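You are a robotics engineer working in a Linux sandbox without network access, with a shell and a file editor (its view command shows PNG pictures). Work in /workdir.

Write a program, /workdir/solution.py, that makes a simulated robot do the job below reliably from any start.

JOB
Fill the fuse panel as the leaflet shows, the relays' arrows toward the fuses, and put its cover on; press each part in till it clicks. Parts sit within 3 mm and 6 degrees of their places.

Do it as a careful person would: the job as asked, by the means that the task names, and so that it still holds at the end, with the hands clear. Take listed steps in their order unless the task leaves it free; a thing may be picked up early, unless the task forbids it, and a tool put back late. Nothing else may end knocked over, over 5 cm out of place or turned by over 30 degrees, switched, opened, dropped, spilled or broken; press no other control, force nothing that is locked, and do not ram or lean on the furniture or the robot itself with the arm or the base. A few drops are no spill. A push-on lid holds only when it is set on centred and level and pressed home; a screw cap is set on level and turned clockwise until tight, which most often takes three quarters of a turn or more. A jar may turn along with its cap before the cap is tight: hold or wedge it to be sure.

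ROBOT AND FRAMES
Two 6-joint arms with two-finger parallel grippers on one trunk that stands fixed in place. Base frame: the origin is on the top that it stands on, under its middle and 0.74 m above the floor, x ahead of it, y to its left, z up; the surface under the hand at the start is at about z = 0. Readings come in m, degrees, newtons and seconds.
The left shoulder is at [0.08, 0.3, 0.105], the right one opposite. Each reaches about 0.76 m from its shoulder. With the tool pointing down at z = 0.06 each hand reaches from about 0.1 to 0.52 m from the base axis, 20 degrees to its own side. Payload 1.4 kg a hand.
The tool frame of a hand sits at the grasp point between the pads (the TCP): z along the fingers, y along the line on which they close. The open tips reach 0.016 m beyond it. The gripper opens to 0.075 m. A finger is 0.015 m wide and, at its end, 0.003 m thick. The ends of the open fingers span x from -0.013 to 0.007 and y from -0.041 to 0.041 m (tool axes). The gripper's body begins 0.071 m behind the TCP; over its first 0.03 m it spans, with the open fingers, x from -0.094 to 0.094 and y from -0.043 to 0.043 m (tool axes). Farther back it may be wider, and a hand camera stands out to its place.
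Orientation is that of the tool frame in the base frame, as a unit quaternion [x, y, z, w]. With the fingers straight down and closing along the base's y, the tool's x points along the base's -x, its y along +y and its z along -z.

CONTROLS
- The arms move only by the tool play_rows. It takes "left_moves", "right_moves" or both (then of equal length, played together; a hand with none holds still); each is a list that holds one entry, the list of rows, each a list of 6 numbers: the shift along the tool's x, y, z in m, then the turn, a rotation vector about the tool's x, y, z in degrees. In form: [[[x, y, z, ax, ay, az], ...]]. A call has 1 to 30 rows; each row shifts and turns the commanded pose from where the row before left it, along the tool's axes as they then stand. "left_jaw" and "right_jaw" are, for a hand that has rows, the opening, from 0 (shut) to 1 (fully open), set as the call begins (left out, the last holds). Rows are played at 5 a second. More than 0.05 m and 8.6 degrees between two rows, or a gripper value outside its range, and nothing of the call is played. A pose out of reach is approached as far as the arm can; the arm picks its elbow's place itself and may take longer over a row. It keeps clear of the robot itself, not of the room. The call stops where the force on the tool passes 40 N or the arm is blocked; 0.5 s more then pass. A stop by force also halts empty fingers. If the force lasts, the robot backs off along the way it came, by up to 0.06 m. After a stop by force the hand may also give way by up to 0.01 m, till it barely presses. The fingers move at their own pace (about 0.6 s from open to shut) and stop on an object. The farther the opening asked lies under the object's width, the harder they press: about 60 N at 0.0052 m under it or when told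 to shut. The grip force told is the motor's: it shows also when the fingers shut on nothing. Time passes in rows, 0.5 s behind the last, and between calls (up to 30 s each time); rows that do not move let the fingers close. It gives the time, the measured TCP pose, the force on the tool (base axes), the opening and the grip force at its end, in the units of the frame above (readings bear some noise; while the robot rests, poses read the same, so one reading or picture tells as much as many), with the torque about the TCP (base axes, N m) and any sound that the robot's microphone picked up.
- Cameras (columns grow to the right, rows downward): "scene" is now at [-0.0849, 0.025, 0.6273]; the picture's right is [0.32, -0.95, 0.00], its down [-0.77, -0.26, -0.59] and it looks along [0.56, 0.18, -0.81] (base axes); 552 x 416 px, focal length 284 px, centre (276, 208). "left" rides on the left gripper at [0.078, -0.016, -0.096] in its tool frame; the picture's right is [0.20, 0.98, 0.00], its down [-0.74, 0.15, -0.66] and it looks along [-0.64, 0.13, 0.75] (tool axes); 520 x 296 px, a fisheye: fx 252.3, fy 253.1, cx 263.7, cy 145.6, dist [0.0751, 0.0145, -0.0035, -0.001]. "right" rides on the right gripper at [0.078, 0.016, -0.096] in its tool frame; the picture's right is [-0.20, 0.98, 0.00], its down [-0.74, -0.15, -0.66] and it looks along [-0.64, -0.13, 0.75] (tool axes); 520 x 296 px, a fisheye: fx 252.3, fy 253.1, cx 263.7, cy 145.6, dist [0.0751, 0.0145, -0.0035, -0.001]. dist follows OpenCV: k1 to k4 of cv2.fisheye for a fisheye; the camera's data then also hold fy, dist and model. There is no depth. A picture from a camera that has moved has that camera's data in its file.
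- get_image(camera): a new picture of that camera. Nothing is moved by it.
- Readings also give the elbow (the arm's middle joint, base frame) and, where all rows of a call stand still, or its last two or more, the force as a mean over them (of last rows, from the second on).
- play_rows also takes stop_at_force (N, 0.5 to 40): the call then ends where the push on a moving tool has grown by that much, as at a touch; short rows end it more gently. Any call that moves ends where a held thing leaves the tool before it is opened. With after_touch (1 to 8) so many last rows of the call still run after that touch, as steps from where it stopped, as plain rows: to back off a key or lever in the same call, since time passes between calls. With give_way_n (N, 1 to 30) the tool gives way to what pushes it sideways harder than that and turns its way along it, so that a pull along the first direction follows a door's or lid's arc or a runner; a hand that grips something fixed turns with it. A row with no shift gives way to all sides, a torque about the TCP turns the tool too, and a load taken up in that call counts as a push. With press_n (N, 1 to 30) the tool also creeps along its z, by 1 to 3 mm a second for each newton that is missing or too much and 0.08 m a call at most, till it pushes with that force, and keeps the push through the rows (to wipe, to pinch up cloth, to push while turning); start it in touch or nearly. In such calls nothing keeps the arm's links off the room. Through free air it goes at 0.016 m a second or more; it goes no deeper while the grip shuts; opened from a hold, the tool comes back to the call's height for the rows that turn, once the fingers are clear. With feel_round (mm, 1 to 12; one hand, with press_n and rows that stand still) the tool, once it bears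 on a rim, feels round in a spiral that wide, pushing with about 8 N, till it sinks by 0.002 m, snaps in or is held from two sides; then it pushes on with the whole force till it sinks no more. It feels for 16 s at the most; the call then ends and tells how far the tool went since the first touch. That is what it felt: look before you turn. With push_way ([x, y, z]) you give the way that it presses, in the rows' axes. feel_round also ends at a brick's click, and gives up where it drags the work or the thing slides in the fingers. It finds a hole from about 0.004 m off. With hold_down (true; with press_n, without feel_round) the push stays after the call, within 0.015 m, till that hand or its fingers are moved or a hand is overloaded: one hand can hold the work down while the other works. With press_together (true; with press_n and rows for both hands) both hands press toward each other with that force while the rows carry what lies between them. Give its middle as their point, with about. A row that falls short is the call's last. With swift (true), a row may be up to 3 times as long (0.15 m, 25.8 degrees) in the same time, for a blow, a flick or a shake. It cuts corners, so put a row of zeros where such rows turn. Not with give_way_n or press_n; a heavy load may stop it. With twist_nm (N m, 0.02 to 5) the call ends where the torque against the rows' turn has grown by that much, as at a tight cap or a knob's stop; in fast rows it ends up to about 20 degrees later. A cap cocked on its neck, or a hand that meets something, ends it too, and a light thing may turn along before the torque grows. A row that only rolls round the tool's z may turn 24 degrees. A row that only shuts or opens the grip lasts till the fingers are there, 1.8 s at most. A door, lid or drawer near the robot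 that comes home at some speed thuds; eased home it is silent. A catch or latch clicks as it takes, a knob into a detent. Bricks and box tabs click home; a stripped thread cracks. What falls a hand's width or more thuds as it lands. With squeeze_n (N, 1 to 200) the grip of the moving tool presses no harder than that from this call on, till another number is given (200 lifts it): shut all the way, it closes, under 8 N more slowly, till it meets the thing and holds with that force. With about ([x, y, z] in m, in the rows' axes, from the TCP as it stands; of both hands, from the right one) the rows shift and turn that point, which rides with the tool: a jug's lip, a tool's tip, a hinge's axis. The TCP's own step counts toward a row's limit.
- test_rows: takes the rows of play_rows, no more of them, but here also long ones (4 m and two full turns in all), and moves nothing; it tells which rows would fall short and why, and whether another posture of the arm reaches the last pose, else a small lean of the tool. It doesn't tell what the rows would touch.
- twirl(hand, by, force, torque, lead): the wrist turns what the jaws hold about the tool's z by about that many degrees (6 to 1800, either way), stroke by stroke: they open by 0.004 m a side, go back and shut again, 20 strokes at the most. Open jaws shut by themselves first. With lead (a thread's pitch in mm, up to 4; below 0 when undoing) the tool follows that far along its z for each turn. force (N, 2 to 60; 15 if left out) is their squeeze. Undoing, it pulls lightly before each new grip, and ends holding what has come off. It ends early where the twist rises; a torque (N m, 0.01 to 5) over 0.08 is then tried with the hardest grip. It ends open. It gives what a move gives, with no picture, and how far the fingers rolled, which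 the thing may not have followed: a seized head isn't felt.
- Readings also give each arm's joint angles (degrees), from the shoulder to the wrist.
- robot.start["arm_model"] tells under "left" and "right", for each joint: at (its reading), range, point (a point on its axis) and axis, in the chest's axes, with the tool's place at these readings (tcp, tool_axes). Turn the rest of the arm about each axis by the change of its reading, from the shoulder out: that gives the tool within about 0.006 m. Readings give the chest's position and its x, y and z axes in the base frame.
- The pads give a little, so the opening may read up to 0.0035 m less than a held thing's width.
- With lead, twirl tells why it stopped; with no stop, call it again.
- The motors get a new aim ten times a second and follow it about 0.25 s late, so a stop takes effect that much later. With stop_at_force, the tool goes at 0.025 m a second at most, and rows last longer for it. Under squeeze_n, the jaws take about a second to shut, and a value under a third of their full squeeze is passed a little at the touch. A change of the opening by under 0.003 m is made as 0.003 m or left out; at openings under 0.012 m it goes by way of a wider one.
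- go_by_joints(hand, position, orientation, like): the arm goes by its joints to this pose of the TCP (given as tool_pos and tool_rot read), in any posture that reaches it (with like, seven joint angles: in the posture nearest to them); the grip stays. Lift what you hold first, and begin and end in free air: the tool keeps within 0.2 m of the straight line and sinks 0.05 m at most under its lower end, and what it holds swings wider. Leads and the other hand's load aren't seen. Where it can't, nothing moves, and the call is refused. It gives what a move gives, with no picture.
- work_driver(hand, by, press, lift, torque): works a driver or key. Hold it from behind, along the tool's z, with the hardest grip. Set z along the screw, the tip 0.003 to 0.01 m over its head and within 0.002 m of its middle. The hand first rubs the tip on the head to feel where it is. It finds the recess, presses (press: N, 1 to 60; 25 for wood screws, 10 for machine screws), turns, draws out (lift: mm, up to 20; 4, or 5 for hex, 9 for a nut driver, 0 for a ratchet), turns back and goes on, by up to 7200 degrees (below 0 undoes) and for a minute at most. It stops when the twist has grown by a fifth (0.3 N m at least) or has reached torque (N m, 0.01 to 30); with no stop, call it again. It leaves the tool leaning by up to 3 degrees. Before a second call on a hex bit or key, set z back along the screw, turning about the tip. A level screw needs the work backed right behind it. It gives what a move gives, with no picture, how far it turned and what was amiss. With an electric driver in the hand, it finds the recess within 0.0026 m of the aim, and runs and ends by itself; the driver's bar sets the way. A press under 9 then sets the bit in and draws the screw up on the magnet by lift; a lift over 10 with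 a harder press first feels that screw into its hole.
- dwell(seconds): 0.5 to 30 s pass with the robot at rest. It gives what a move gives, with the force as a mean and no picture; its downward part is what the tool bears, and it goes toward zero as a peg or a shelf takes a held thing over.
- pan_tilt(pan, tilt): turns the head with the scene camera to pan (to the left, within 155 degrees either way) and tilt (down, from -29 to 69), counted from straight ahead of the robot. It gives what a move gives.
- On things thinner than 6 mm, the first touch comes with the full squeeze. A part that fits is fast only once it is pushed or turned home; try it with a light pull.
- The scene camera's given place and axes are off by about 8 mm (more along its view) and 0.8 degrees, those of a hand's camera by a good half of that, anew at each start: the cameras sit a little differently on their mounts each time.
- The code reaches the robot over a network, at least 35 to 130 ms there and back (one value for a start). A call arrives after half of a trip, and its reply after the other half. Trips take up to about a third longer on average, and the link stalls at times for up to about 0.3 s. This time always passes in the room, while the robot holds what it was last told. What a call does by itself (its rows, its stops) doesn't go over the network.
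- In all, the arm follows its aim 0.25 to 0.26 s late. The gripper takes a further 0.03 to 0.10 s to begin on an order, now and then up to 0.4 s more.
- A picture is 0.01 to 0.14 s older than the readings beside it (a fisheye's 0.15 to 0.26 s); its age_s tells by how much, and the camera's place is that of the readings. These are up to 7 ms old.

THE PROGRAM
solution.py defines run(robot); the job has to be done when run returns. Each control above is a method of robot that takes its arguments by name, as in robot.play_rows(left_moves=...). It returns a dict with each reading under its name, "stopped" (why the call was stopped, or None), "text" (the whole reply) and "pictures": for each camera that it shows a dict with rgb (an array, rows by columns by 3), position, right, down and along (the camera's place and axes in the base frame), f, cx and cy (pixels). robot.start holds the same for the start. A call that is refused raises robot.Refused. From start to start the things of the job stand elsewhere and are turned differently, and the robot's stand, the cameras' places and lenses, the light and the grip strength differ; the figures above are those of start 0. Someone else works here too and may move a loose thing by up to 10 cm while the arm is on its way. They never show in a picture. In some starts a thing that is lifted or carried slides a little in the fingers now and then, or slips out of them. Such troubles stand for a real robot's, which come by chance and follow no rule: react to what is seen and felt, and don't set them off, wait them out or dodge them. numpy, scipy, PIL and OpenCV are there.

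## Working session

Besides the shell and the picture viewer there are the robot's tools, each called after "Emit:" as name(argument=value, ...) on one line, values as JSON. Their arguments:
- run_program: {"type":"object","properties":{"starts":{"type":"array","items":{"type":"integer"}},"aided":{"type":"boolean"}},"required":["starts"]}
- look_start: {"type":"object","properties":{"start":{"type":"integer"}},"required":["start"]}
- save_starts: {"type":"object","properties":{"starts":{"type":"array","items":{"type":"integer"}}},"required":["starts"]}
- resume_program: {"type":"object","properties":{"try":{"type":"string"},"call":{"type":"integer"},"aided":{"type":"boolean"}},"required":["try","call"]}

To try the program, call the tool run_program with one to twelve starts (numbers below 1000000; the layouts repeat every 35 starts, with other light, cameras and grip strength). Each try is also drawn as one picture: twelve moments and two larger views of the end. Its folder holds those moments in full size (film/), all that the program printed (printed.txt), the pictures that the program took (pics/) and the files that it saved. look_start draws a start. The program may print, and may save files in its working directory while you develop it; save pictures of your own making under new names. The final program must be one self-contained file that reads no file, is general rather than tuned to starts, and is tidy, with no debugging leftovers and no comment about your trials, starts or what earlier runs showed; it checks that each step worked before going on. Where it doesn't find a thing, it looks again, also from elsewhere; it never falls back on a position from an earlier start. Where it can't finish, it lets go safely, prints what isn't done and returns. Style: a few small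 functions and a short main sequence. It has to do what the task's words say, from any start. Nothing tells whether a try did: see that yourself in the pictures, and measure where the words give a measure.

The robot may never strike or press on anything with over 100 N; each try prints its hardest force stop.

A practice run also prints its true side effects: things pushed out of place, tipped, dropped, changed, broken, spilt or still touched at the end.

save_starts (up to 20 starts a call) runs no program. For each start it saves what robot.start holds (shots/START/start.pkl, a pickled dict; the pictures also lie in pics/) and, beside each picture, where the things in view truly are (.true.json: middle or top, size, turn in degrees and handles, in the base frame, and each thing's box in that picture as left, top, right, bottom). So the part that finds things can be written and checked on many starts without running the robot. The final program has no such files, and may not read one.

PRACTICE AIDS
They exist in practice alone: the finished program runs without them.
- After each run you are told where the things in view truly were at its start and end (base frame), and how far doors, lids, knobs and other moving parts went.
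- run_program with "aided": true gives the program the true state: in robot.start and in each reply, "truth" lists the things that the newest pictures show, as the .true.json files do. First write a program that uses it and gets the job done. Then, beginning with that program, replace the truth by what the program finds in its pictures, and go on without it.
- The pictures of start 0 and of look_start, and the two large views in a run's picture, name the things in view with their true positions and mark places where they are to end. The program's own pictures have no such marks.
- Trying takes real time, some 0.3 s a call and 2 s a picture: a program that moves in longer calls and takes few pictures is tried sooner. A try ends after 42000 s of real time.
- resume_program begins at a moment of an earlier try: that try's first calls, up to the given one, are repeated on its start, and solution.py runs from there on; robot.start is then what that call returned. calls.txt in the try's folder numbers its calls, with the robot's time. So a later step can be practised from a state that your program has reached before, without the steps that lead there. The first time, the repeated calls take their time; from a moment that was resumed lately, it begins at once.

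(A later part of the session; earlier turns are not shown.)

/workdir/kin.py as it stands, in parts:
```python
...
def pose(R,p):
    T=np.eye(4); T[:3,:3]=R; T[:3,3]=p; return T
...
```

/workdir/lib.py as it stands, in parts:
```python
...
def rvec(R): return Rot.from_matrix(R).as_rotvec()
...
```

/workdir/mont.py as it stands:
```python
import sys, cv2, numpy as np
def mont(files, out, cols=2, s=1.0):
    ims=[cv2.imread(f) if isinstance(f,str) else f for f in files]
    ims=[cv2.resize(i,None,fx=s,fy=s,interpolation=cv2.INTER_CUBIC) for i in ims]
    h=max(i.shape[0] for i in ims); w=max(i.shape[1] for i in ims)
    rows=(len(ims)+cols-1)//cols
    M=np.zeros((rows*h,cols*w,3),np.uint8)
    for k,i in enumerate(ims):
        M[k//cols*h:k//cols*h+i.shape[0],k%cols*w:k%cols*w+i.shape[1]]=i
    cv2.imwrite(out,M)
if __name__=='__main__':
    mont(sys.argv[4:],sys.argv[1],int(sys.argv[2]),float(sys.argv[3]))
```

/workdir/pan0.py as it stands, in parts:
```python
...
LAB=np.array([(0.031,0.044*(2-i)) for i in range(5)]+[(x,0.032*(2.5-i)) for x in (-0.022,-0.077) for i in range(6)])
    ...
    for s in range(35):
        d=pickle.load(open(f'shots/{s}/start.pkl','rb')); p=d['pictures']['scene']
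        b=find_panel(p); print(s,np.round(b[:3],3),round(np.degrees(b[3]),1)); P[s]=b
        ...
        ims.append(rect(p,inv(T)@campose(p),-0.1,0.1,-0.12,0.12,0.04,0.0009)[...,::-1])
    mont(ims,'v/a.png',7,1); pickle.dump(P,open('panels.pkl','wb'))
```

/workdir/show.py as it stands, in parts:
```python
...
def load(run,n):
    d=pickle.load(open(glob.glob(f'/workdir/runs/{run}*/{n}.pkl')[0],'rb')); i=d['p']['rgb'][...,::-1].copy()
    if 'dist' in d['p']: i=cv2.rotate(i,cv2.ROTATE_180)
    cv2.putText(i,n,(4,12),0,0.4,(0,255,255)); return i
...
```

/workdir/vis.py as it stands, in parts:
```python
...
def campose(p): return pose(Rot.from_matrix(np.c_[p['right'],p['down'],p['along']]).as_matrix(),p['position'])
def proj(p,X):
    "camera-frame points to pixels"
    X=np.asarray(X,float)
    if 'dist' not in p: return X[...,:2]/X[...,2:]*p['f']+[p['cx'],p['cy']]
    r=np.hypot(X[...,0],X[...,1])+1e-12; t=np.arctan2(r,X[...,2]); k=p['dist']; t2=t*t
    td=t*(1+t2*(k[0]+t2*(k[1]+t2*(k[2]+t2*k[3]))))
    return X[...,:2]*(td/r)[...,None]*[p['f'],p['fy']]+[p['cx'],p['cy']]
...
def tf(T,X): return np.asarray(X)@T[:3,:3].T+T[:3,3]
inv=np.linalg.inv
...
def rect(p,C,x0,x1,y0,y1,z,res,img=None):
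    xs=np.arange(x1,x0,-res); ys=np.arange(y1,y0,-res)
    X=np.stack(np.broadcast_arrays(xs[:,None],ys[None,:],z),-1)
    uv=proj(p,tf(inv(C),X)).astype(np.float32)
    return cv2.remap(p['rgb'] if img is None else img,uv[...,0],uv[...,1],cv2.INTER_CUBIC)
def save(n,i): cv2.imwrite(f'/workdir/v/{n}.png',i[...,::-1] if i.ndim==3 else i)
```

View /workdir/v/a.png

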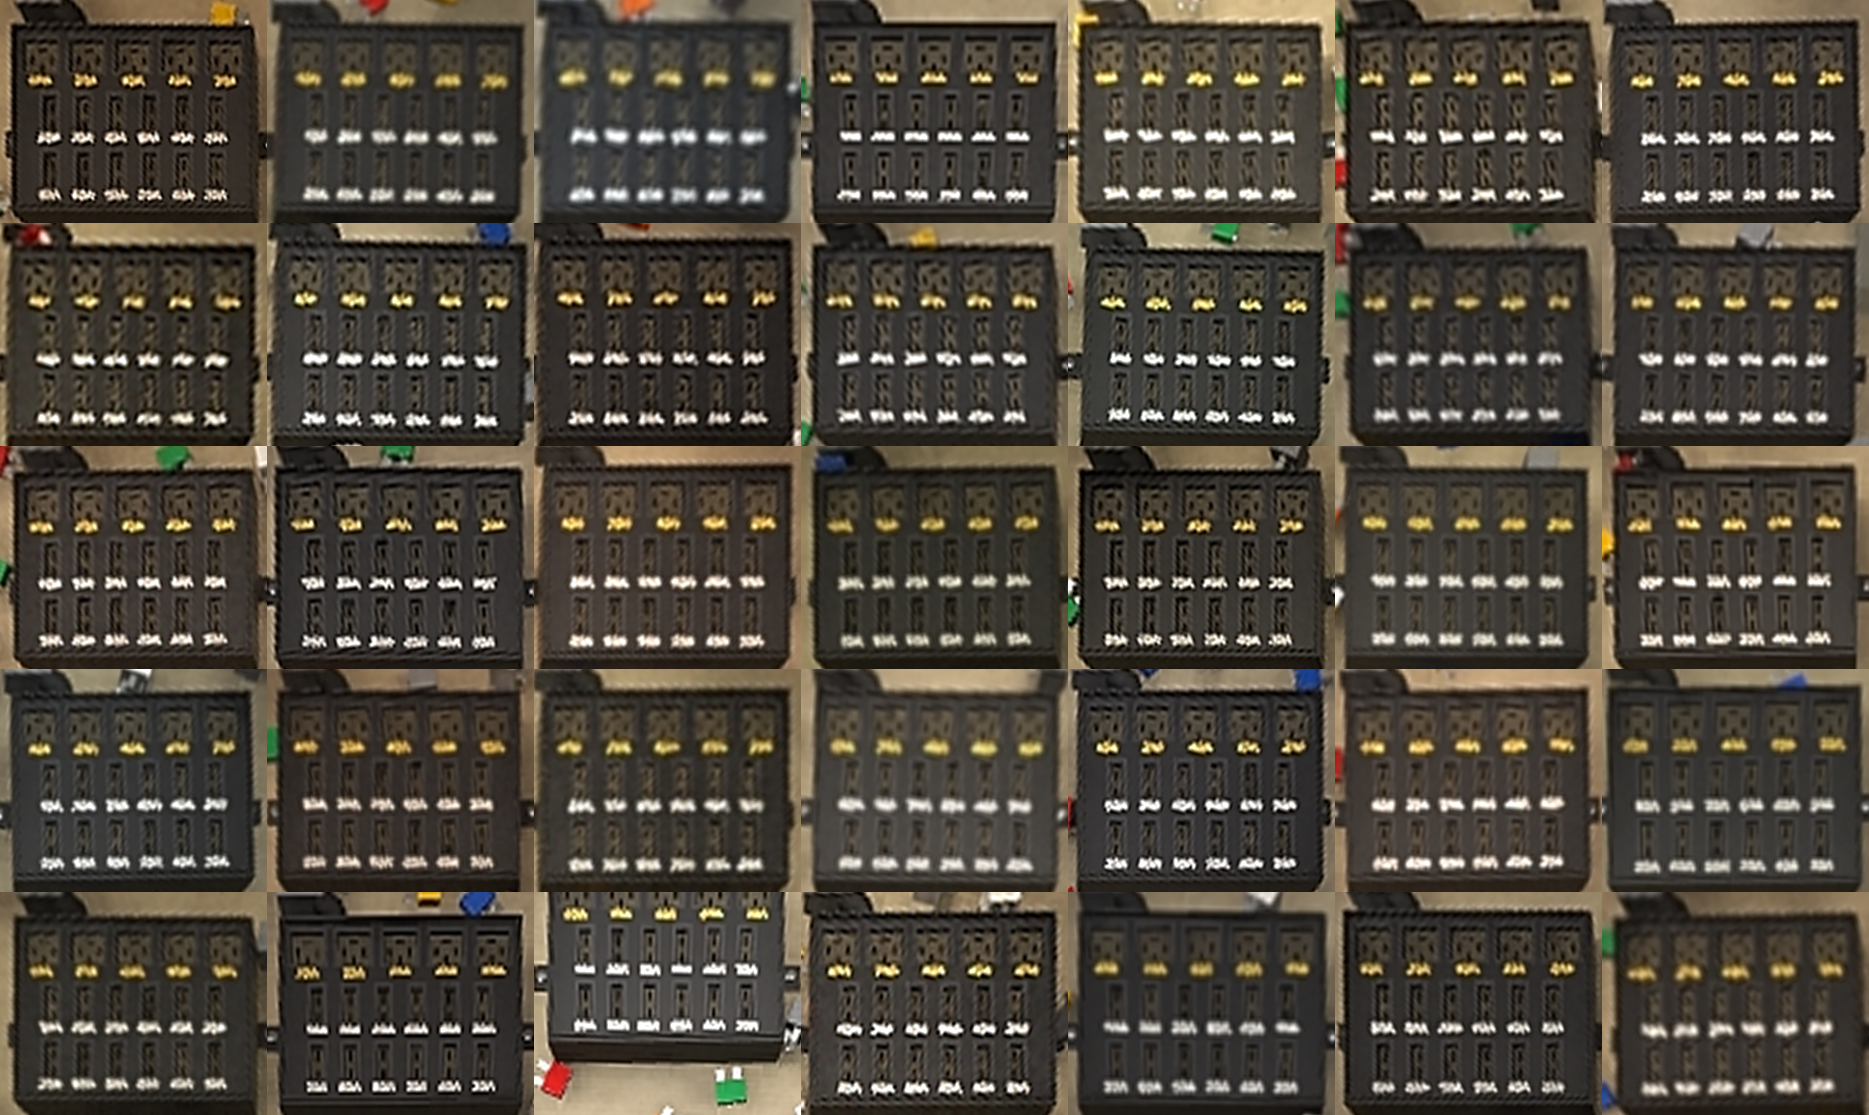

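```bash
cd /workdir; python3 - <<'E'
from vis import *
from mont import mont
P=pickle.load(open('panels.pkl','rb'))
ims=[]
for s in range(35):
    d=pickle.load(open(f'shots/{s}/start.pkl','rb')); p=d['pictures']['scene']; b=P[s]
    x=b[1]+(0.054 if s==30 else 0)
    # leaflet plane: local x up the sheet, y left
    a=np.radians(72)
    T=pose(np.array([[np.cos(a),0,-np.sin(a)],[0,1,0],[np.sin(a),0,np.cos(a)]]),[x+0.25,b[2]+0.125,0])
    i=rect(p,inv(T)@campose(p),-0.02,0.14,-0.22,0.1,0,0.001)[...,::-1].copy()
    cv2.putText(i,str(s),(2,12),0,0.5,(0,0,255)); ims.append(i)
mont(ims,'v/a.png',5,1.1)
E
```

```text
(no output)
```

View /workdir/v/a.png

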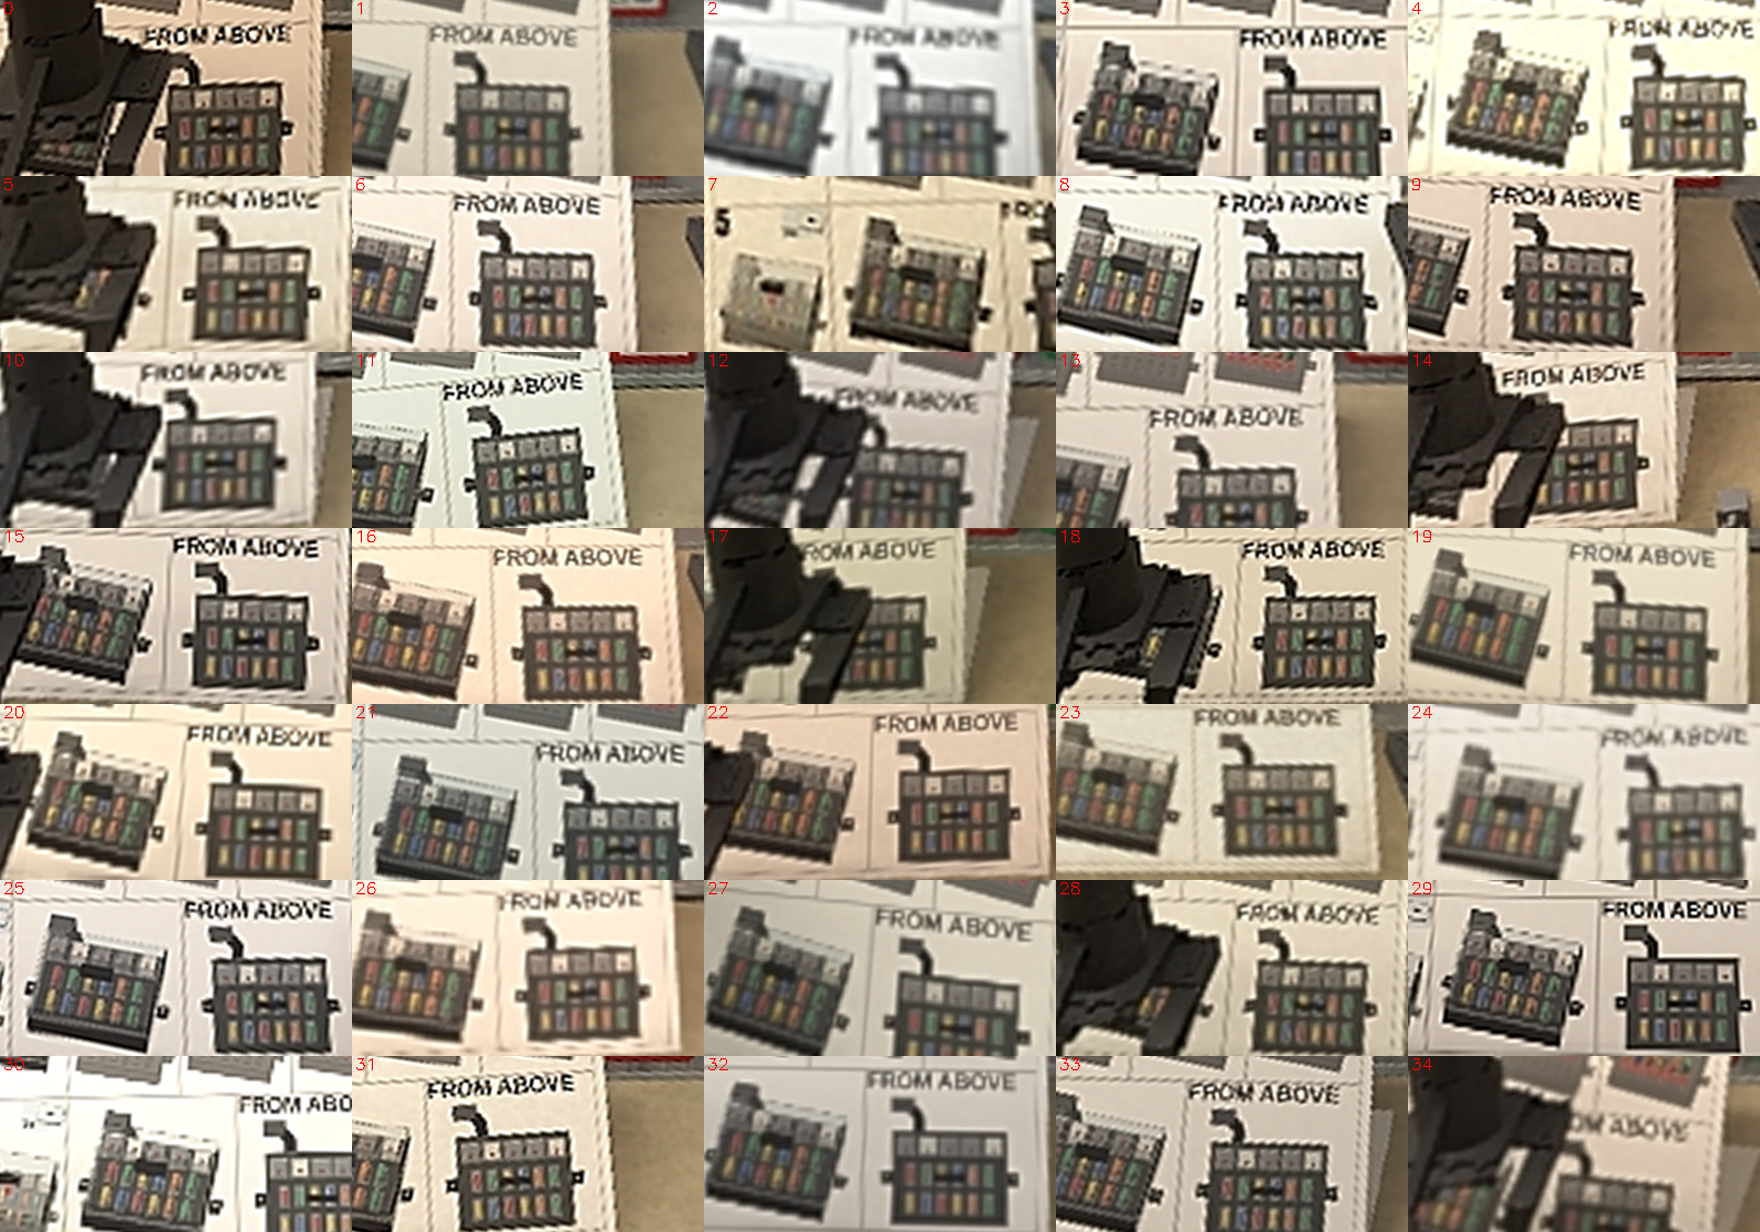

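Emit:
run_program(starts=[3,32])

```text
start 3: the program ran to its end; ended at 380 s after 298 calls; force stops 0; side effects: none; picture: runs/007_start3/film.png
truly, at the start (base frame, m): fifty amp fuse middle [0.477, 0.153, 0.005], turned 30.0 degrees; thirty amp fuse middle [0.545, 0.377, 0.005], turned -72.0 degrees; twenty amp fuse middle [0.427, 0.284, 0.005], turned -90.0 degrees; sixty amp fuse middle [0.47, 0.373, 0.005], turned 84.0 degrees; forty amp fuse middle [0.234, 0.184, 0.005], turned -134.0 degrees; thirty amp fuse middle [0.367, 0.133, 0.005], turned -170.0 degrees; sixty amp fuse middle [0.184, -0.088, 0.005], turned -21.0 degrees; fifty amp fuse middle [0.391, 0.455, 0.005], turned 164.0 degrees; twenty amp fuse middle [0.455, 0.21, 0.005], turned 88.0 degrees; forty amp fuse middle [0.202, 0.021, 0.005], turned -86.0 degrees; thirty amp fuse middle [0.115, 0.018, 0.005], turned -164.0 degrees; grey relay middle [0.159, -0.207, 0.014], turned -145.0 degrees; white relay middle [0.117, -0.045, 0.014], turned 45.0 degrees; grey relay middle [0.395, -0.384, 0.014], turned -80.0 degrees; grey relay middle [0.439, -0.142, 0.014], turned 155.0 degrees; white relay middle [0.299, -0.462, 0.014], turned -13.0 degrees
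truly, at the end (base frame, m): fifty amp fuse middle [0.477, 0.153, 0.005], turned 30.0 degrees; thirty amp fuse middle [0.545, 0.377, 0.005], turned -72.0 degrees; twenty amp fuse middle [0.427, 0.284, 0.005], turned -90.0 degrees; sixty amp fuse middle [0.47, 0.373, 0.005], turned 84.0 degrees; forty amp fuse middle [0.234, 0.184, 0.005], turned -134.0 degrees; thirty amp fuse middle [0.367, 0.133, 0.005], turned -170.0 degrees; sixty amp fuse middle [0.184, -0.088, 0.005], turned -21.0 degrees; fifty amp fuse middle [0.391, 0.455, 0.005], turned 164.0 degrees; twenty amp fuse middle [0.455, 0.21, 0.005], turned 88.0 degrees; forty amp fuse middle [0.202, 0.021, 0.005], turned -86.0 degrees; thirty amp fuse middle [0.115, 0.018, 0.005], turned -164.0 degrees; grey relay middle [0.159, -0.207, 0.014], turned -145.0 degrees; white relay middle [0.117, -0.045, 0.014], turned 45.0 degrees; grey relay middle [0.395, -0.384, 0.014], turned -80.0 degrees; grey relay middle [0.439, -0.142, 0.014], turned 155.0 degrees; white relay middle [0.299, -0.462, 0.014], turned -13.0 degrees
5]
1 -1 [297.6  63.4  76.3] [-2.4  2.4 -3.7  0.3  1.1  0.2] [-1.7  2.3 -1.6]
1 -1 [297.6  63.4  76.3] [-2.4  3.4 -3.7  0.3  1.1  0.2] [-0.2  1.3 -1. ]
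1 -1 [297.1  63.2  76.3] [-2.9  4.2 -3.7  0.3  1.1  0.1] [-1.   2.3 -2.1]
1 -1 [296.2  62.2  76.3] [-3.8  4.2 -3.7  0.3  1.1 -0.1] [-1.5  2.2 -1.1]
1 -1 [296.7  61.7  77. ] [-3.3  4.7 -3.   0.2  1.  -0.1] [-2.9  2.6 -1.7]
1 -1 [296.7  61.7  77. ] [-3.3  5.7 -3.   0.2  1.  -0.1] [-3.1  2.8 -2.1]
1 1 [296.7  61.7  77. ] [-3.3  4.7 -3.   0.2  1.  -0.1] [-2.5  2.7 -2.3]
1 1 [296.9  61.8  77. ] [-3.1  3.8 -3.   0.2  0.9 -0.1] [-1.9  1.7 -0.7]
1 1 [296.9  61.8  77. ] [-3.1  2.8 -3.   0.2  0.9 -0.1] [-1.5  1.6 -0.9]
1 1 [297.4  62.4  77. ] [-2.6  2.4 -3.   0.2  0.9  0. ] [-1.   0.5 -1. ]
2 1 [297.2  62.2  77. ] [-2.8  2.2 -4.   0.2  0.9  0. ] [-0.4  0.1 -0.9]
2 1 [297.   62.1  77. ] [-3.   2.1 -5.   0.2  1.   0. ] [-0.3  0.7 -1.8]
2 1 [296.9  62.1  77.1] [-3.1  2.1 -5.9  0.2  1.   0. ] [-0.9  1.1 -1.2]
2 1 [296.8  62.   77.2] [-3.2  2.  -6.8  0.2  1.   0. ] [-1.   2.1 -2.7]
2 1 [297.4  61.8  77.9] [-2.6  1.8 -7.1  0.1  0.9  0. ] [-1.8  2.5 -2.4]
2 1 [297.8  61.2  80.1] [-2.2  1.2 -5.9  0.1  0.8  0. ] [-0.9  2.1 -2.5]
2 1 [297.6  61.4  80.2] [-2.4  1.4 -6.8  0.1  0.9  0. ] [-1.4  1.9 -2.7]
2 1 [297.9  61.   82.2] [-2.1  1.  -5.8  0.1  0.8 -0.1] [-2.2  1.4 -2. ]
2 -1 [298.1  61.4  82.2] [-1.9  1.4 -4.8  0.1  0.8  0. ] [-1.5  1.8 -2.2]
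2 -1 [298.1  61.3  82.1] [-1.9  1.3 -3.9  0.1  0.8  0. ] [-0.6  0.8 -1.4]
2 -1 [298.1  61.2  82.1] [-1.9  1.2 -2.9  0.1  0.8  0. ] [ 1.   0.7 -0.7]
2 -1 [298.2  61.1  82.1] [-1.8  1.1 -1.9  0.   0.8  0. ] [-0.3  0.1 -0.1]
2 -1 [298.4  61.3  82. ] [-1.6  1.3 -1.   0.   0.8  0. ] [ 0.4 -0.2 -0.6]
2 -1 [298.8  60.9  81.8] [-1.2  0.9 -0.2  0.   0.7  0. ] [ 1.7 -0.9  1.3]
2 -1 [299.6  60.5  81.5] [-0.4  0.5  0.5 -0.2  0.5  0. ] [ 2.1 -1.8  0.8]
2 -1 [300.3  59.8  81.5] [ 0.3 -0.2  1.5 -0.3  0.3  0. ] [ 2.2 -1.9  1.5]
2 -1 [300.3  59.5  80.4] [ 0.3 -0.5  1.4 -0.3  0.3  0. ] [ 2.1 -2.6  2.8]
2 -1 [300.2  59.5  79.8] [ 0.2 -0.5  1.8 -0.3  0.3  0. ] [ 1.7 -1.5  1.2]
2 -1 [300.2  59.6  78.6] [ 0.2 -0.4  1.6 -0.3  0.3  0. ] [ 1.9 -1.3  1.5]
2 -1 [300.5  59.3  78.2] [ 0.5 -0.7  2.2 -0.5  0.2  0. ] [ 2.7 -2.3  1.8]
2 1 [300.5  59.2  78.2] [ 0.5 -0.8  1.2 -0.5  0.2  0. ] [ 2.2 -0.7  2.2]
2 1 [300.5  59.2  78.2] [ 0.5 -0.8  0.2 -0.5  0.2  0. ] [ 1.  -0.4  0.4]
2 1 [300.2  59.2  78.2] [ 0.2 -0.8 -0.8 -0.3  0.2 -0.1] [ 0.   0.2 -0.6]
2 1 [300.4  59.5  78.3] [ 0.4 -0.5 -1.7 -0.3  0.2  0. ] [0.7 0.3 0.8]

start 32: the program ran to its end; ended at 382 s after 298 calls; force stops 0; side effects: none; picture: runs/007_start32/film.png
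truly, at the start (base frame, m): fifty amp fuse middle [0.477, 0.175, 0.005], turned 152.0 degrees; thirty amp fuse middle [0.141, 0.018, 0.005], turned -44.0 degrees; twenty amp fuse middle [0.357, 0.143, 0.005], turned 61.0 degrees; sixty amp fuse middle [0.312, 0.477, 0.005], turned -67.0 degrees; forty amp fuse middle [0.261, 0.148, 0.005], turned -22.0 degrees; thirty amp fuse middle [0.432, 0.283, 0.005], turned -144.0 degrees; twenty amp fuse middle [0.487, 0.014, 0.005], turned 61.0 degrees; sixty amp fuse middle [0.394, 0.427, 0.005], turned 87.0 degrees; fifty amp fuse middle [0.153, 0.199, 0.005], turned -103.0 degrees; twenty amp fuse middle [0.417, 0.183, 0.005], turned 79.0 degrees; forty amp fuse middle [0.178, 0.094, 0.005], turned -151.0 degrees; thirty amp fuse middle [0.212, 0.39, 0.005], turned -179.0 degrees; grey relay middle [0.167, -0.16, 0.014], turned -106.0 degrees; white relay middle [0.441, -0.053, 0.014], turned 149.0 degrees; grey relay middle [0.335, -0.15, 0.014], turned 3.0 degrees; white relay middle [0.223, -0.098, 0.014], turned 81.0 degrees
truly, at the end (base frame, m): fifty amp fuse middle [0.477, 0.175, 0.005], turned 152.0 degrees; thirty amp fuse middle [0.141, 0.018, 0.005], turned -44.0 degrees; twenty amp fuse middle [0.357, 0.143, 0.005], turned 61.0 degrees; sixty amp fuse middle [0.312, 0.477, 0.005], turned -67.0 degrees; forty amp fuse middle [0.261, 0.148, 0.005], turned -22.0 degrees; thirty amp fuse middle [0.432, 0.283, 0.005], turned -144.0 degrees; twenty amp fuse middle [0.487, 0.014, 0.005], turned 61.0 degrees; sixty amp fuse middle [0.394, 0.427, 0.005], turned 87.0 degrees; fifty amp fuse middle [0.153, 0.199, 0.005], turned -103.0 degrees; twenty amp fuse middle [0.417, 0.183, 0.005], turned 79.0 degrees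; forty amp fuse middle [0.178, 0.094, 0.005], turned -151.0 degrees; thirty amp fuse middle [0.212, 0.39, 0.005], turned -179.0 degrees; grey relay middle [0.167, -0.16, 0.014], turned -106.0 degrees; white relay middle [0.441, -0.053, 0.014], turned 149.0 degrees; grey relay middle [0.136, -0.348, 0.014], turned 101.0 degrees; grey relay middle [0.335, -0.15, 0.014], turned 3.0 degrees
-0.5]
1 -1 [296.5  63.2  77.1] [-3.5  2.2 -2.9  0.2  1.1 -0.1] [-1.9  1.  -2.5]
1 -1 [296.3  63.   77.1] [-3.7  3.  -2.9  0.2  1.1 -0.1] [-1.7  1.  -1.3]
1 -1 [297.3  61.9  78.4] [-2.7  2.9 -1.6  0.   0.8 -0.1] [-2.6  2.3 -1.2]
1 -1 [297.3  61.8  78.3] [-2.7  3.8 -1.7 -0.1  0.8 -0.1] [-2.   2.4 -2.1]
1 -1 [297.6  61.2  79. ] [-2.4  4.2 -1.  -0.1  0.8 -0.1] [-2.4  3.5 -2. ]
1 -1 [298.3  59.1  80.4] [-1.7  3.1  0.4 -0.5  0.5 -0.3] [-3.   2.9 -2. ]
1 1 [298.4  59.1  80.4] [-1.6  2.1  0.4 -0.5  0.5 -0.3] [-2.   2.  -1.7]
1 1 [298.5  59.2  80.4] [-1.5  1.2  0.4 -0.5  0.5 -0.3] [-2.3  1.6 -0.4]
1 1 [298.7  59.4  80.4] [-1.3  0.4  0.4 -0.5  0.5 -0.3] [0.1 0.6 0. ]
1 1 [298.8  59.4  80.5] [-1.2 -0.6  0.5 -0.5  0.5 -0.2] [0.8 0.3 1.2]
2 1 [298.8  59.6  80.6] [-1.2 -0.4 -0.4 -0.5  0.5 -0.2] [-0.1  0.9  0.6]
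2 1 [298.7  59.7  80.6] [-1.3 -0.3 -1.4 -0.5  0.5 -0.2] [-0.2  1.  -1.2]
2 1 [298.8  60.1  80.6] [-1.2  0.1 -2.4 -0.3  0.5 -0.2] [-2.1  0.5 -1.1]
2 1 [298.2  60.   80.8] [-1.8  0.  -3.2 -0.3  0.5 -0.3] [-1.5  1.6 -1.2]
2 1 [297.7  60.3  81.3] [-2.3  0.3 -3.7 -0.2  0.6 -0.2] [-1.3  1.6 -2. ]
2 1 [297.4  60.6  81.4] [-2.6  0.6 -4.6 -0.1  0.7 -0.2] [-1.1  1.3 -1.6]
2 1 [297.7  60.6  82.8] [-2.3  0.6 -4.2 -0.1  0.7 -0.2] [-2.4  1.5 -2.1]
2 1 [298.1  60.9  83.9] [-1.9  0.9 -4.1 -0.1  0.7 -0.2] [-2.6  1.8 -2. ]
2 -1 [297.9  60.6  83.8] [-2.1  0.6 -3.2 -0.1  0.7 -0.2] [-1.7  1.3 -1.6]
2 -1 [298.2  60.7  83.7] [-1.8  0.7 -2.3 -0.2  0.7 -0.2] [-1.1  0.7 -0.6]
2 -1 [298.2  60.4  83.7] [-1.8  0.4 -1.3 -0.2  0.6 -0.2] [-0.3 -0.8  0.3]
2 -1 [298.2  60.4  83.7] [-1.8  0.4 -0.3 -0.2  0.6 -0.2] [-0.4 -0.1  0.4]
2 -1 [298.2  60.2  83.6] [-1.8  0.2  0.6 -0.2  0.6 -0.2] [ 0.7 -0.5  0.7]
2 -1 [298.6  60.4  83.6] [-1.4  0.4  1.6 -0.2  0.6 -0.2] [ 0.8 -1.6  0.7]
2 -1 [299.   59.9  83.5] [-1.  -0.1  2.5 -0.3  0.5 -0.2] [ 1.6 -0.5  0. ]
2 -1 [299.4  59.9  83.4] [-0.6 -0.1  3.4 -0.3  0.5 -0.2] [ 1.5 -1.1  0.1]
2 -1 [299.8  59.1  82.7] [-0.2 -0.9  3.7 -0.5  0.3 -0.2] [ 2.1 -1.2  1.9]
2 -1 [299.5  59.2  81.3] [-0.5 -0.8  3.3 -0.5  0.3 -0.2] [ 2.8 -1.   1.9]
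2 -1 [299.7  59.   81.2] [-0.3 -1.   4.2 -0.5  0.2 -0.2] [ 1.8 -1.3  2.2]
2 -1 [299.1  59.4  79.5] [-0.9 -0.6  3.5 -0.5  0.3 -0.2] [ 1.7 -2.6  1.2]
2 1 [299.6  59.4  79.4] [-0.4 -0.6  2.4 -0.5  0.3 -0.2] [ 1.8 -1.4  1.7]
2 1 [299.1  59.1  79.5] [-0.9 -0.9  1.5 -0.5  0.3 -0.2] [ 2.2 -0.5  0.6]
2 1 [299.3  59.6  79.5] [-0.7 -0.4  0.5 -0.5  0.3 -0.2] [ 0.3  0.2 -0.5]
2 1 [299.1  59.6  79.6] [-0.9 -0.4 -0.4 -0.5  0.3 -0.2] [-0.1  0.4  0. ]
```

```bash
cd /workdir; ls runs; cat runs/*_start32/printed.txt | head -90
```

```text
002_start1
004_start3
005_start3
006_start3
007_start3
007_start32
(0.8323826193809509, 0.33199999999999996, -0.0040000000000000036, np.float64(0.0))
0 1 [296.1  63.2  79. ] [-4.9  3.2 -1.   0.   0.9 -0.5] [-3.2  3.1 -0.9]
0 1 [297.6  62.4  80.2] [-4.4  2.4  0.2 -0.2  0.7 -0.3] [-3.6  2.4 -1.8]
0 1 [298.1  62.2  80.6] [-4.9  2.2  0.6 -0.3  0.6 -0.3] [-2.6  3.5 -0.8]
0 1 [299.2  61.7  81.7] [-4.8  1.7  1.7 -0.3  0.5 -0.5] [-2.8  5.2 -1.4]
0 1 [299.9  61.4  82.3] [-5.1  1.4  2.3 -0.5  0.3 -0.3] [-4.2  3.4 -1.7]
0 1 [301.7  60.3  83.1] [-4.3  0.3  3.1 -0.7 -0.  -0.3] [-4.8  3.5 -2. ]
0 1 [301.8  60.3  83.1] [-5.2  0.3  3.1 -0.7 -0.  -0.3] [-4.6  3.1 -2.2]
0 1 [303.6  59.4  83.9] [-4.4 -0.6  3.9 -0.9 -0.2 -0.3] [-6.2  4.1 -1.1]
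0 -1 [303.6  59.3  83.9] [-3.4 -0.7  3.9 -0.9 -0.2 -0.3] [-3.9  3.4 -0.5]
0 -1 [303.6  59.1  84. ] [-2.4 -0.9  4.  -0.9 -0.2 -0.3] [-1.3  2.  -0.2]
0 -1 [303.6  58.9  84. ] [-1.4 -1.1  4.  -0.9 -0.2 -0.3] [-1.2  1.7  0.4]
0 -1 [303.4  58.9  84. ] [-0.6 -1.1  4.  -0.9 -0.2 -0.3] [-1.9  1.1  1.3]
0 -1 [303.2  58.6  84. ] [ 0.2 -1.4  4.  -0.9 -0.3 -0.3] [0.7 0.3 0.6]
0 -1 [303.   58.   84.1] [ 1.  -2.   4.1 -0.9 -0.3 -0.3] [0.9 0.  2.2]
0 -1 [303.1  58.1  84.1] [ 2.1 -1.9  4.1 -1.  -0.3 -0.3] [ 1.8 -0.9  1.2]
0 -1 [300.7  59.4  82.3] [ 0.7 -0.6  2.3 -0.6  0.1 -0.5] [ 2.4 -2.2  1.9]
0 -1 [299.7  59.8  81.5] [ 0.7 -0.2  1.5 -0.5  0.3 -0.5] [ 3.3 -1.1  1.6]
0 -1 [299.1  60.   81.2] [ 1.1  0.   1.2 -0.5  0.5 -0.5] [ 3.3 -2.2  1.2]
0 -1 [297.7  61.1  79.5] [ 0.7  1.1 -0.5 -0.2  0.7 -0.5] [ 3.3 -2.3  0.6]
0 -1 [296.   61.   78.5] [ 0.   1.  -1.5  0.   0.9 -0.3] [ 3.9 -2.3  1.4]
0 1 [296.2  61.   78.3] [-0.8  1.  -1.7 -0.1  0.8 -0.3] [ 2.9 -2.3  1.3]
0 1 [296.2  61.1  78.3] [-1.8  1.1 -1.7  0.   0.8 -0.3] [ 2.1 -1.6  0. ]
0 1 [296.4  61.3  78.3] [-2.6  1.3 -1.7  0.   0.8 -0.3] [ 0.6 -0.8  0.3]
0 1 [296.6  61.2  78.3] [-3.4  1.2 -1.7  0.   0.8 -0.2] [ 0.3 -0.6 -0.3]
1 1 [296.7  61.4  78.3] [-3.3  0.4 -1.7  0.   0.9 -0.2] [ 0.  -0.4  0. ]
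1 1 [297.   61.9  78.3] [-3.  -0.1 -1.7  0.   0.8 -0.1] [ 1.2 -1.4 -0.4]
1 1 [297.3  62.1  78.3] [-2.7 -0.9 -1.7  0.   0.8 -0.1] [ 0.9 -0.9  0. ]
1 1 [297.4  62.3  78.4] [-2.6 -1.7 -1.6  0.   0.8 -0.1] [ 1.3 -0.7 -0.8]
1 1 [297.5  62.4  78.4] [-2.5 -2.6 -1.6  0.   0.8 -0.1] [ 1.3 -2.2  0.4]
1 1 [297.9  62.9  78.3] [-2.1 -3.1 -1.7  0.   0.8  0. ] [ 2. -3.  1.]
1 1 [297.9  63.9  77.7] [-2.1 -3.1 -2.3  0.1  1.   0.1] [ 2.9 -4.3  0.9]
1 1 [297.8  64.4  77.4] [-2.2 -3.6 -2.6  0.1  1.   0.2] [ 3.8 -2.5  0.5]
1 -1 [297.8  64.3  77.3] [-2.2 -2.7 -2.7  0.1  1.   0.2] [ 3.6 -3.4  1.7]
1 -1 [297.7  64.2  77.3] [-2.3 -1.8 -2.7  0.1  1.   0.2] [ 2.6 -2.9  0. ]
1 -1 [297.5  64.   77.3] [-2.5 -1.  -2.7  0.1  1.   0.1] [ 2.5 -3.7 -0.1]
1 -1 [297.1  63.8  77.1] [-2.9 -0.2 -2.9  0.2  1.   0.1] [ 0.9 -0.6 -0.3]
1 -1 [297.   63.7  77.1] [-3.   0.7 -2.9  0.2  1.   0.1] [ 1.1 -1.2 -1.7]
1 -1 [296.5  63.3  77.2] [-3.5  1.3 -2.8  0.2  1.   0. ] [-1.8  1.1 -0.5]
1 -1 [296.5  63.2  77.1] [-3.5  2.2 -2.9  0.2  1.1 -0.1] [-1.9  1.  -2.5]
1 -1 [296.3  63.   77.1] [-3.7  3.  -2.9  0.2  1.1 -0.1] [-1.7  1.  -1.3]
1 -1 [297.3  61.9  78.4] [-2.7  2.9 -1.6  0.   0.8 -0.1] [-2.6  2.3 -1.2]
1 -1 [297.3  61.8  78.3] [-2.7  3.8 -1.7 -0.1  0.8 -0.1] [-2.   2.4 -2.1]
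1 -1 [297.6  61.2  79. ] [-2.4  4.2 -1.  -0.1  0.8 -0.1] [-2.4  3.5 -2. ]
1 -1 [298.3  59.1  80.4] [-1.7  3.1  0.4 -0.5  0.5 -0.3] [-3.   2.9 -2. ]
1 1 [298.4  59.1  80.4] [-1.6  2.1  0.4 -0.5  0.5 -0.3] [-2.   2.  -1.7]
1 1 [298.5  59.2  80.4] [-1.5  1.2  0.4 -0.5  0.5 -0.3] [-2.3  1.6 -0.4]
1 1 [298.7  59.4  80.4] [-1.3  0.4  0.4 -0.5  0.5 -0.3] [0.1 0.6 0. ]
1 1 [298.8  59.4  80.5] [-1.2 -0.6  0.5 -0.5  0.5 -0.2] [0.8 0.3 1.2]
2 1 [298.8  59.6  80.6] [-1.2 -0.4 -0.4 -0.5  0.5 -0.2] [-0.1  0.9  0.6]
2 1 [298.7  59.7  80.6] [-1.3 -0.3 -1.4 -0.5  0.5 -0.2] [-0.2  1.  -1.2]
2 1 [298.8  60.1  80.6] [-1.2  0.1 -2.4 -0.3  0.5 -0.2] [-2.1  0.5 -1.1]
2 1 [298.2  60.   80.8] [-1.8  0.  -3.2 -0.3  0.5 -0.3] [-1.5  1.6 -1.2]
2 1 [297.7  60.3  81.3] [-2.3  0.3 -3.7 -0.2  0.6 -0.2] [-1.3  1.6 -2. ]
2 1 [297.4  60.6  81.4] [-2.6  0.6 -4.6 -0.1  0.7 -0.2] [-1.1  1.3 -1.6]
2 1 [297.7  60.6  82.8] [-2.3  0.6 -4.2 -0.1  0.7 -0.2] [-2.4  1.5 -2.1]
2 1 [298.1  60.9  83.9] [-1.9  0.9 -4.1 -0.1  0.7 -0.2] [-2.6  1.8 -2. ]
2 -1 [297.9  60.6  83.8] [-2.1  0.6 -3.2 -0.1  0.7 -0.2] [-1.7  1.3 -1.6]
2 -1 [298.2  60.7  83.7] [-1.8  0.7 -2.3 -0.2  0.7 -0.2] [-1.1  0.7 -0.6]
2 -1 [298.2  60.4  83.7] [-1.8  0.4 -1.3 -0.2  0.6 -0.2] [-0.3 -0.8  0.3]
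2 -1 [298.2  60.4  83.7] [-1.8  0.4 -0.3 -0.2  0.6 -0.2] [-0.4 -0.1  0.4]
2 -1 [298.2  60.2  83.6] [-1.8  0.2  0.6 -0.2  0.6 -0.2] [ 0.7 -0.5  0.7]
2 -1 [298.6  60.4  83.6] [-1.4  0.4  1.6 -0.2  0.6 -0.2] [ 0.8 -1.6  0.7]
2 -1 [299.   59.9  83.5] [-1.  -0.1  2.5 -0.3  0.5 -0.2] [ 1.6 -0.5  0. ]
2 -1 [299.4  59.9  83.4] [-0.6 -0.1  3.4 -0.3  0.5 -0.2] [ 1.5 -1.1  0.1]
2 -1 [299.8  59.1  82.7] [-0.2 -0.9  3.7 -0.5  0.3 -0.2] [ 2.1 -1.2  1.9]
2 -1 [299.5  59.2  81.3] [-0.5 -0.8  3.3 -0.5  0.3 -0.2] [ 2.8 -1.   1.9]
2 -1 [299.7  59.   81.2] [-0.3 -1.   4.2 -0.5  0.2 -0.2] [ 1.8 -1.3  2.2]
2 -1 [299.1  59.4  79.5] [-0.9 -0.6  3.5 -0.5  0.3 -0.2] [ 1.7 -2.6  1.2]
2 1 [299.6  59.4  79.4] [-0.4 -0.6  2.4 -0.5  0.3 -0.2] [ 1.8 -1.4  1.7]
2 1 [299.1  59.1  79.5] [-0.9 -0.9  1.5 -0.5  0.3 -0.2] [ 2.2 -0.5  0.6]
2 1 [299.3  59.6  79.5] [-0.7 -0.4  0.5 -0.5  0.3 -0.2] [ 0.3  0.2 -0.5]
2 1 [299.1  59.6  79.6] [-0.9 -0.4 -0.4 -0.5  0.3 -0.2] [-0.1  0.4  0. ]
```

```bash
cd /workdir; cat > pan1.py <<'E'
from vis import *
from scipy.optimize import least_squares
from pan0 import LAB
import pan0
ZP=0.04
def labelness(rgb): return rgb[...,:2].astype(np.float32).mean(-1)
def blobtemplate(res,LAB):
    xs=np.arange(0.09,-0.09,-res); ys=np.arange(0.115,-0.115,-res)
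    X,Y=np.meshgrid(xs,ys,indexing='ij'); t=np.zeros(X.shape,np.float32)
    for l in LAB: t[(abs(X-l[0])<0.004)&(abs(Y-l[1])<0.01)]=1
    return cv2.GaussianBlur(t,(0,0),0.002/res)
def blobs(p,C,res=0.001):
    "label centres found in the rectified picture, panel frame"
    g=rect(p,C,-0.14,0.14,-0.17,0.17,0,res,labelness(p['rgb']))
    bg=cv2.morphologyEx(g,cv2.MORPH_OPEN,np.ones((13,13)))
    s=(g-bg)/(bg+25)*(bg>3)
    m=cv2.morphologyEx((s>0.55).astype(np.uint8),cv2.MORPH_CLOSE,np.ones((3,4)))
    n,l,st,ce=cv2.connectedComponentsWithStats(m)
    out=[]
    for i in range(1,n):
        x,y,w,h,a=st[i]
        if 17<=w<=28 and 6<=h<=14 and a>60: out.append((0.14-(y+h/2-0.5)*res,0.17-(x+w/2-0.5)*res))
    return np.array(out).reshape(-1,2)
def solve(p,C,X,uv,w=0.02):
    def f(v):
        Cn=C@pose(rv(v[:3]),v[3:])
        return np.r_[(proj(p,tf(inv(Cn),X))-uv).ravel(),v[:3]*w*57,v[3:]*w*300]
    r=least_squares(f,np.zeros(6),loss='soft_l1',f_scale=0.5); return C@pose(rv(r.x[:3]),r.x[3:]),r.fun[:-6].reshape(-1,2)
def coarse(p,C,LAB):
    for it in range(3):
        B=blobs(p,C)
        if len(B)<5: return None
        best=(0,)
        for a in np.radians(np.arange(-8,8.1,1)) if it==0 else [0]:
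          for sc in ([0.9,0.95,1,1.05,1.1] if it==0 else [1]):
            Bm=B@rv([0,0,a])[:2,:2].T*sc
            for t in (LAB[None]-Bm[:,None]).reshape(-1,2):
                if np.linalg.norm(t)>0.04: continue
                D=np.linalg.norm((Bm+t)[:,None]-LAB[None],axis=-1); s=np.exp(-(D.min(1)/0.004)**2).sum()-np.linalg.norm(t)*10
                if s>best[0]: best=(s,D.argmin(1),D.min(1)<0.007)
        if best[0]==0 or best[2].sum()<5: return None
        _,idx,ok=best
        uv=proj(p,tf(inv(C),np.c_[B[ok],np.zeros(ok.sum())])); X=np.c_[LAB[idx[ok]],np.zeros(ok.sum())]
        C,e=solve(p,C,X,uv)
    return C,idx[ok],uv,e
if __name__=='__main__':
    out=[]
    for run,P in (('007_start3/',(0.332,-0.014)),('007_start32/',(0.332,-0.004))):
        for h in 'lr':
            for k in range(36):
                d=pickle.load(open(f'runs/{run}{h}{k}.pkl','rb')); p=d['p']
                C0=inv(pose(np.eye(3),[*P,ZP]))@campose(p)
                r=coarse(p,C0,LAB)
                if r is None: print(run,h,k,'none'); continue
                D=inv(C0)@r[0]
                if k<8: print(run,h,k,len(r[1]),np.abs(r[3]).mean().round(2),(r[0][:3,3]-C0[:3,3]).round(4)*1000,np.degrees(rvec(r[0][:3,:3]@C0[:3,:3].T)).round(1))
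                out.append(dict(run=run,h=h,k=k,d=d,C=r[0],idx=r[1],uv=r[2],e=np.abs(r[3]).mean()))
    pickle.dump(out,open('cal0.pkl','wb'))
E
time python3 pan1.py | grep -v none; python3 -c "
import pickle; o=pickle.load(open('/workdir/cal0.pkl','rb')); print(len(o), sorted(round(x['e'],2) for x in o)[::8])"
```

```text
007_start3/ l 0 13 0.26 [ -2.5 -12.4   4.4] [-0.6  0.4 -1.4]
007_start3/ l 1 14 0.44 [ 3.7 -6.6  0.5] [-2.  -0.1 -1.6]
007_start3/ l 2 16 0.24 [ 1.4 -8.9  7.5] [-0.8  0.8 -1.3]
007_start3/ l 3 16 0.26 [ -5.7 -15.7   3.8] [ 0.   0.3 -0.7]
007_start3/ l 4 15 0.22 [ -6.7 -13.4   3.6] [-0.4  0.2 -0.4]
007_start3/ l 5 14 0.4 [ 2.9 -5.5  0.5] [-1.4 -0.3 -1.6]
007_start3/ l 6 13 0.48 [ -5.  -13.9   2.2] [-0.3  0.1 -0.4]
007_start3/ l 7 15 0.53 [-1.8 -5.6 -1.2] [-1.3 -1.2 -1.4]
007_start3/ r 0 15 0.36 [  3.3 -26.    2.9] [-2.7  1.7  2.7]
007_start3/ r 1 14 0.55 [ 11.2 -29.6   7.4] [-2.1  2.6  3.1]
007_start3/ r 2 15 0.25 [  1.1 -31.9  -0.3] [-3.8  0.5  2.3]
007_start3/ r 3 14 0.25 [  2.6 -27.7   4. ] [-2.3  1.1  2.8]
007_start3/ r 4 12 0.29 [  8.  -29.8   4. ] [-1.3  0.3  2.7]
007_start3/ r 5 16 0.52 [ 14.8 -27.8   6.6] [-2.3  0.8  3. ]
007_start3/ r 6 15 0.52 [ 11.5 -25.2   3.2] [-2.4 -0.3  2.4]
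007_start3/ r 7 13 0.51 [ 17.3 -25.2   4.7] [-2.1  0.9  3. ]
007_start32/ l 0 13 0.48 [ 5.5 14.4 16.6] [ 1.9  1.4 -2.8]
007_start32/ l 1 14 0.47 [13.8 17.7 13.4] [ 0.4  0.9 -2.9]
007_start32/ l 2 17 0.25 [ 7.2 15.6 19.3] [ 1.1  2.5 -2.9]
007_start32/ l 3 16 0.3 [-3.3 10.9 10.6] [ 3.1  1.1 -2.1]
007_start32/ l 4 15 0.34 [-1.7 11.5 17.2] [ 2.8  1.6 -2.2]
007_start32/ l 5 15 0.35 [ 9.3 19.3 12.9] [ 1.4  1.5 -3. ]
007_start32/ l 6 15 0.39 [-0.5 10.5 17.2] [ 3.1  1.3 -2.3]
007_start32/ l 7 13 0.27 [ 7.6 20.9 10.9] [ 1.   0.7 -2.7]
007_start32/ r 0 14 0.24 [-4.2 -3.3 10.7] [ 0.6  2.  -1.5]
007_start32/ r 1 13 0.28 [-2.3 -8.8  3.5] [ 1.8  1.7 -1.4]
007_start32/ r 2 15 0.25 [-11.7  -8.8   5. ] [ 1.   1.1 -0.8]
007_start32/ r 3 13 0.22 [-8.8 -8.   9.3] [ 0.8  1.2 -1.2]
007_start32/ r 4 16 0.45 [ -7.4 -15.4   0.9] [ 2.   0.7 -1.4]
007_start32/ r 5 16 0.34 [ -3.7 -17.2  -1.4] [ 1.8  1.8 -1. ]
007_start32/ r 6 13 0.35 [ -3.7 -15.9  -3. ] [ 1.5  1.5 -0.6]
007_start32/ r 7 14 0.34 [ -1.1 -16.8  -3.6] [ 2.2  1.6 -1.1]
144 [np.float64(0.18), np.float64(0.22), np.float64(0.25), np.float64(0.25), np.float64(0.27), np.float64(0.28), np.float64(0.3), np.float64(0.32), np.float64(0.33), np.float64(0.35), np.float64(0.36), np.float64(0.4), np.float64(0.43), np.float64(0.46), np.float64(0.5), np.float64(0.52), np.float64(0.56), np.float64(0.61)]
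real	0m18.246s
user	0m17.009s
sys	0m1.462s
```

```bash
cd /workdir; cat > pan2.py <<'E'
from pan1 import *
O=pickle.load(open('cal0.pkl','rb'))
NAMES='40 20 40 40 20 50 30 20 60 40 30 20 60 50 20 40 30'.split()
RES=0.00025
def patch(p,C,c,hx,hy,img):
    xs=c[0]-np.arange(-hx,hx+1)*RES; ys=c[1]-np.arange(-hy,hy+1)*RES
    X=np.stack(np.broadcast_arrays(xs[:,None],ys[None,:],0.),-1)
    uv=proj(p,tf(inv(C),X)).astype(np.float32)
    return cv2.remap(img,uv[...,0],uv[...,1],cv2.INTER_CUBIC)
def peak(s):
    _,v,_,(x,y)=cv2.minMaxLoc(s)
    if not(0<x<s.shape[1]-1 and 0<y<s.shape[0]-1): return 0,0,0
    f=lambda a,b,c:0.5*(a-c)/(a-2*b+c)
    return v,y+f(*s[y-1:y+2,x])-(s.shape[0]-1)/2,x+f(*s[y,x-1:x+2])-(s.shape[1]-1)/2
L=LAB.copy()
for it in range(4):
    T={}
    for o in O:
        p=o['d']['p']; g=labelness(p['rgb'])
        for i in o['idx']:
            a=patch(p,o['C'],L[i],24,52,g); a=(a-np.percentile(a,20))/(np.percentile(a,97)-np.percentile(a,20))
            w=np.linalg.norm(o['C'][:3,3]-np.r_[L[i],0])**-6
            key=NAMES[i]+('r' if i<5 else 'f'); T.setdefault(key,[0,0]); T[key][0]+=a*w; T[key][1]+=w
    T={k:(v[0]/v[1]).astype(np.float32) for k,v in T.items()}
    res=[[] for _ in L]
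    for o in O:
        p=o['d']['p']; g=labelness(p['rgb']); X=[];uv=[];idx=[]
        for i in range(17):
            s=cv2.matchTemplate(patch(p,o['C'],L[i],34,62,g),T[NAMES[i]+('r' if i<5 else 'f')],cv2.TM_CCOEFF_NORMED)
            v,dy,dx=peak(s)
            if v>0.8: idx.append(i); uv.append(proj(p,tf(inv(o['C']),[L[i][0]-dy*RES,L[i][1]-dx*RES,0])))
        o['idx']=np.array(idx); o['uv']=np.array(uv)
        o['C'],e=solve(p,o['C'],np.c_[L[idx],np.zeros(len(idx))],o['uv'],0.001); o['e']=np.abs(e).mean()
    # structure: relay pitch, relay label x, front label x (fuse pitch fixes the scale)
    def model(v): return np.array([(v[1],v[3]+v[0]*(2-i)) for i in range(5)]+[(x,0.032*(2.5-i)) for x in (-0.022,v[2]) for i in range(6)])
    S=O[::3]
    def f(v):
        M=model(v); r=[]
        for j,o in enumerate(S):
            u=v[4+6*j:10+6*j]; r.append((proj(o['d']['p'],tf(inv(o['C']@pose(rv(u[:3]),u[3:])),np.c_[M[o['idx']],np.zeros(len(o['idx']))]))-o['uv']).ravel())
        return np.concatenate(r)
    r=least_squares(f,np.r_[0.044,0.031,-0.077,0,np.zeros(6*len(S))],loss='soft_l1',f_scale=0.2,max_nfev=6,x_scale='jac'); L=model(r.x)
    print(it,r.x[:4]*1000,np.mean([o['e'] for o in O]),np.abs(r.fun).mean(),np.mean([len(o['idx']) for o in O]))
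    for o in O: o['C'],e=solve(o['d']['p'],o['C'],np.c_[L[o['idx']],np.zeros(len(o['idx']))],o['uv'],0.001); o['e']=np.abs(e).mean()
pickle.dump((O,L,T),open('cal1.pkl','wb'))
st=[]
for o in O[:72]:
    p=o['d']['p']
    if o['C'][2,3]<0.17:
        im=rect(p,o['C'],-0.1,0.1,-0.13,0.13,0,0.0002); st.append(im)
m=np.median(np.array(st[:50]),0)
save('a',(np.clip(m/140,0,1)**0.7*255).astype(np.uint8))
E
time python3 pan2.py
```

```text
0 [ 44.5249  32.0474 -76.9031   0.0431] 0.2509910897763494 0.1369665574083429 13.645833333333334
1 [ 44.5661  32.1153 -77.0099   0.0711] 0.11469011189991243 0.10227066699129395 13.63888888888889
2 [ 44.6611  32.2956 -77.1323   0.0892] 0.09563633753044036 0.07971743103159679 13.631944444444445
3 [ 44.7306  32.3964 -77.2611   0.0916] 0.0735588921224638 0.06570257772789818 13.631944444444445
real	0m35.389s
user	0m35.859s
sys	0m1.117s
```

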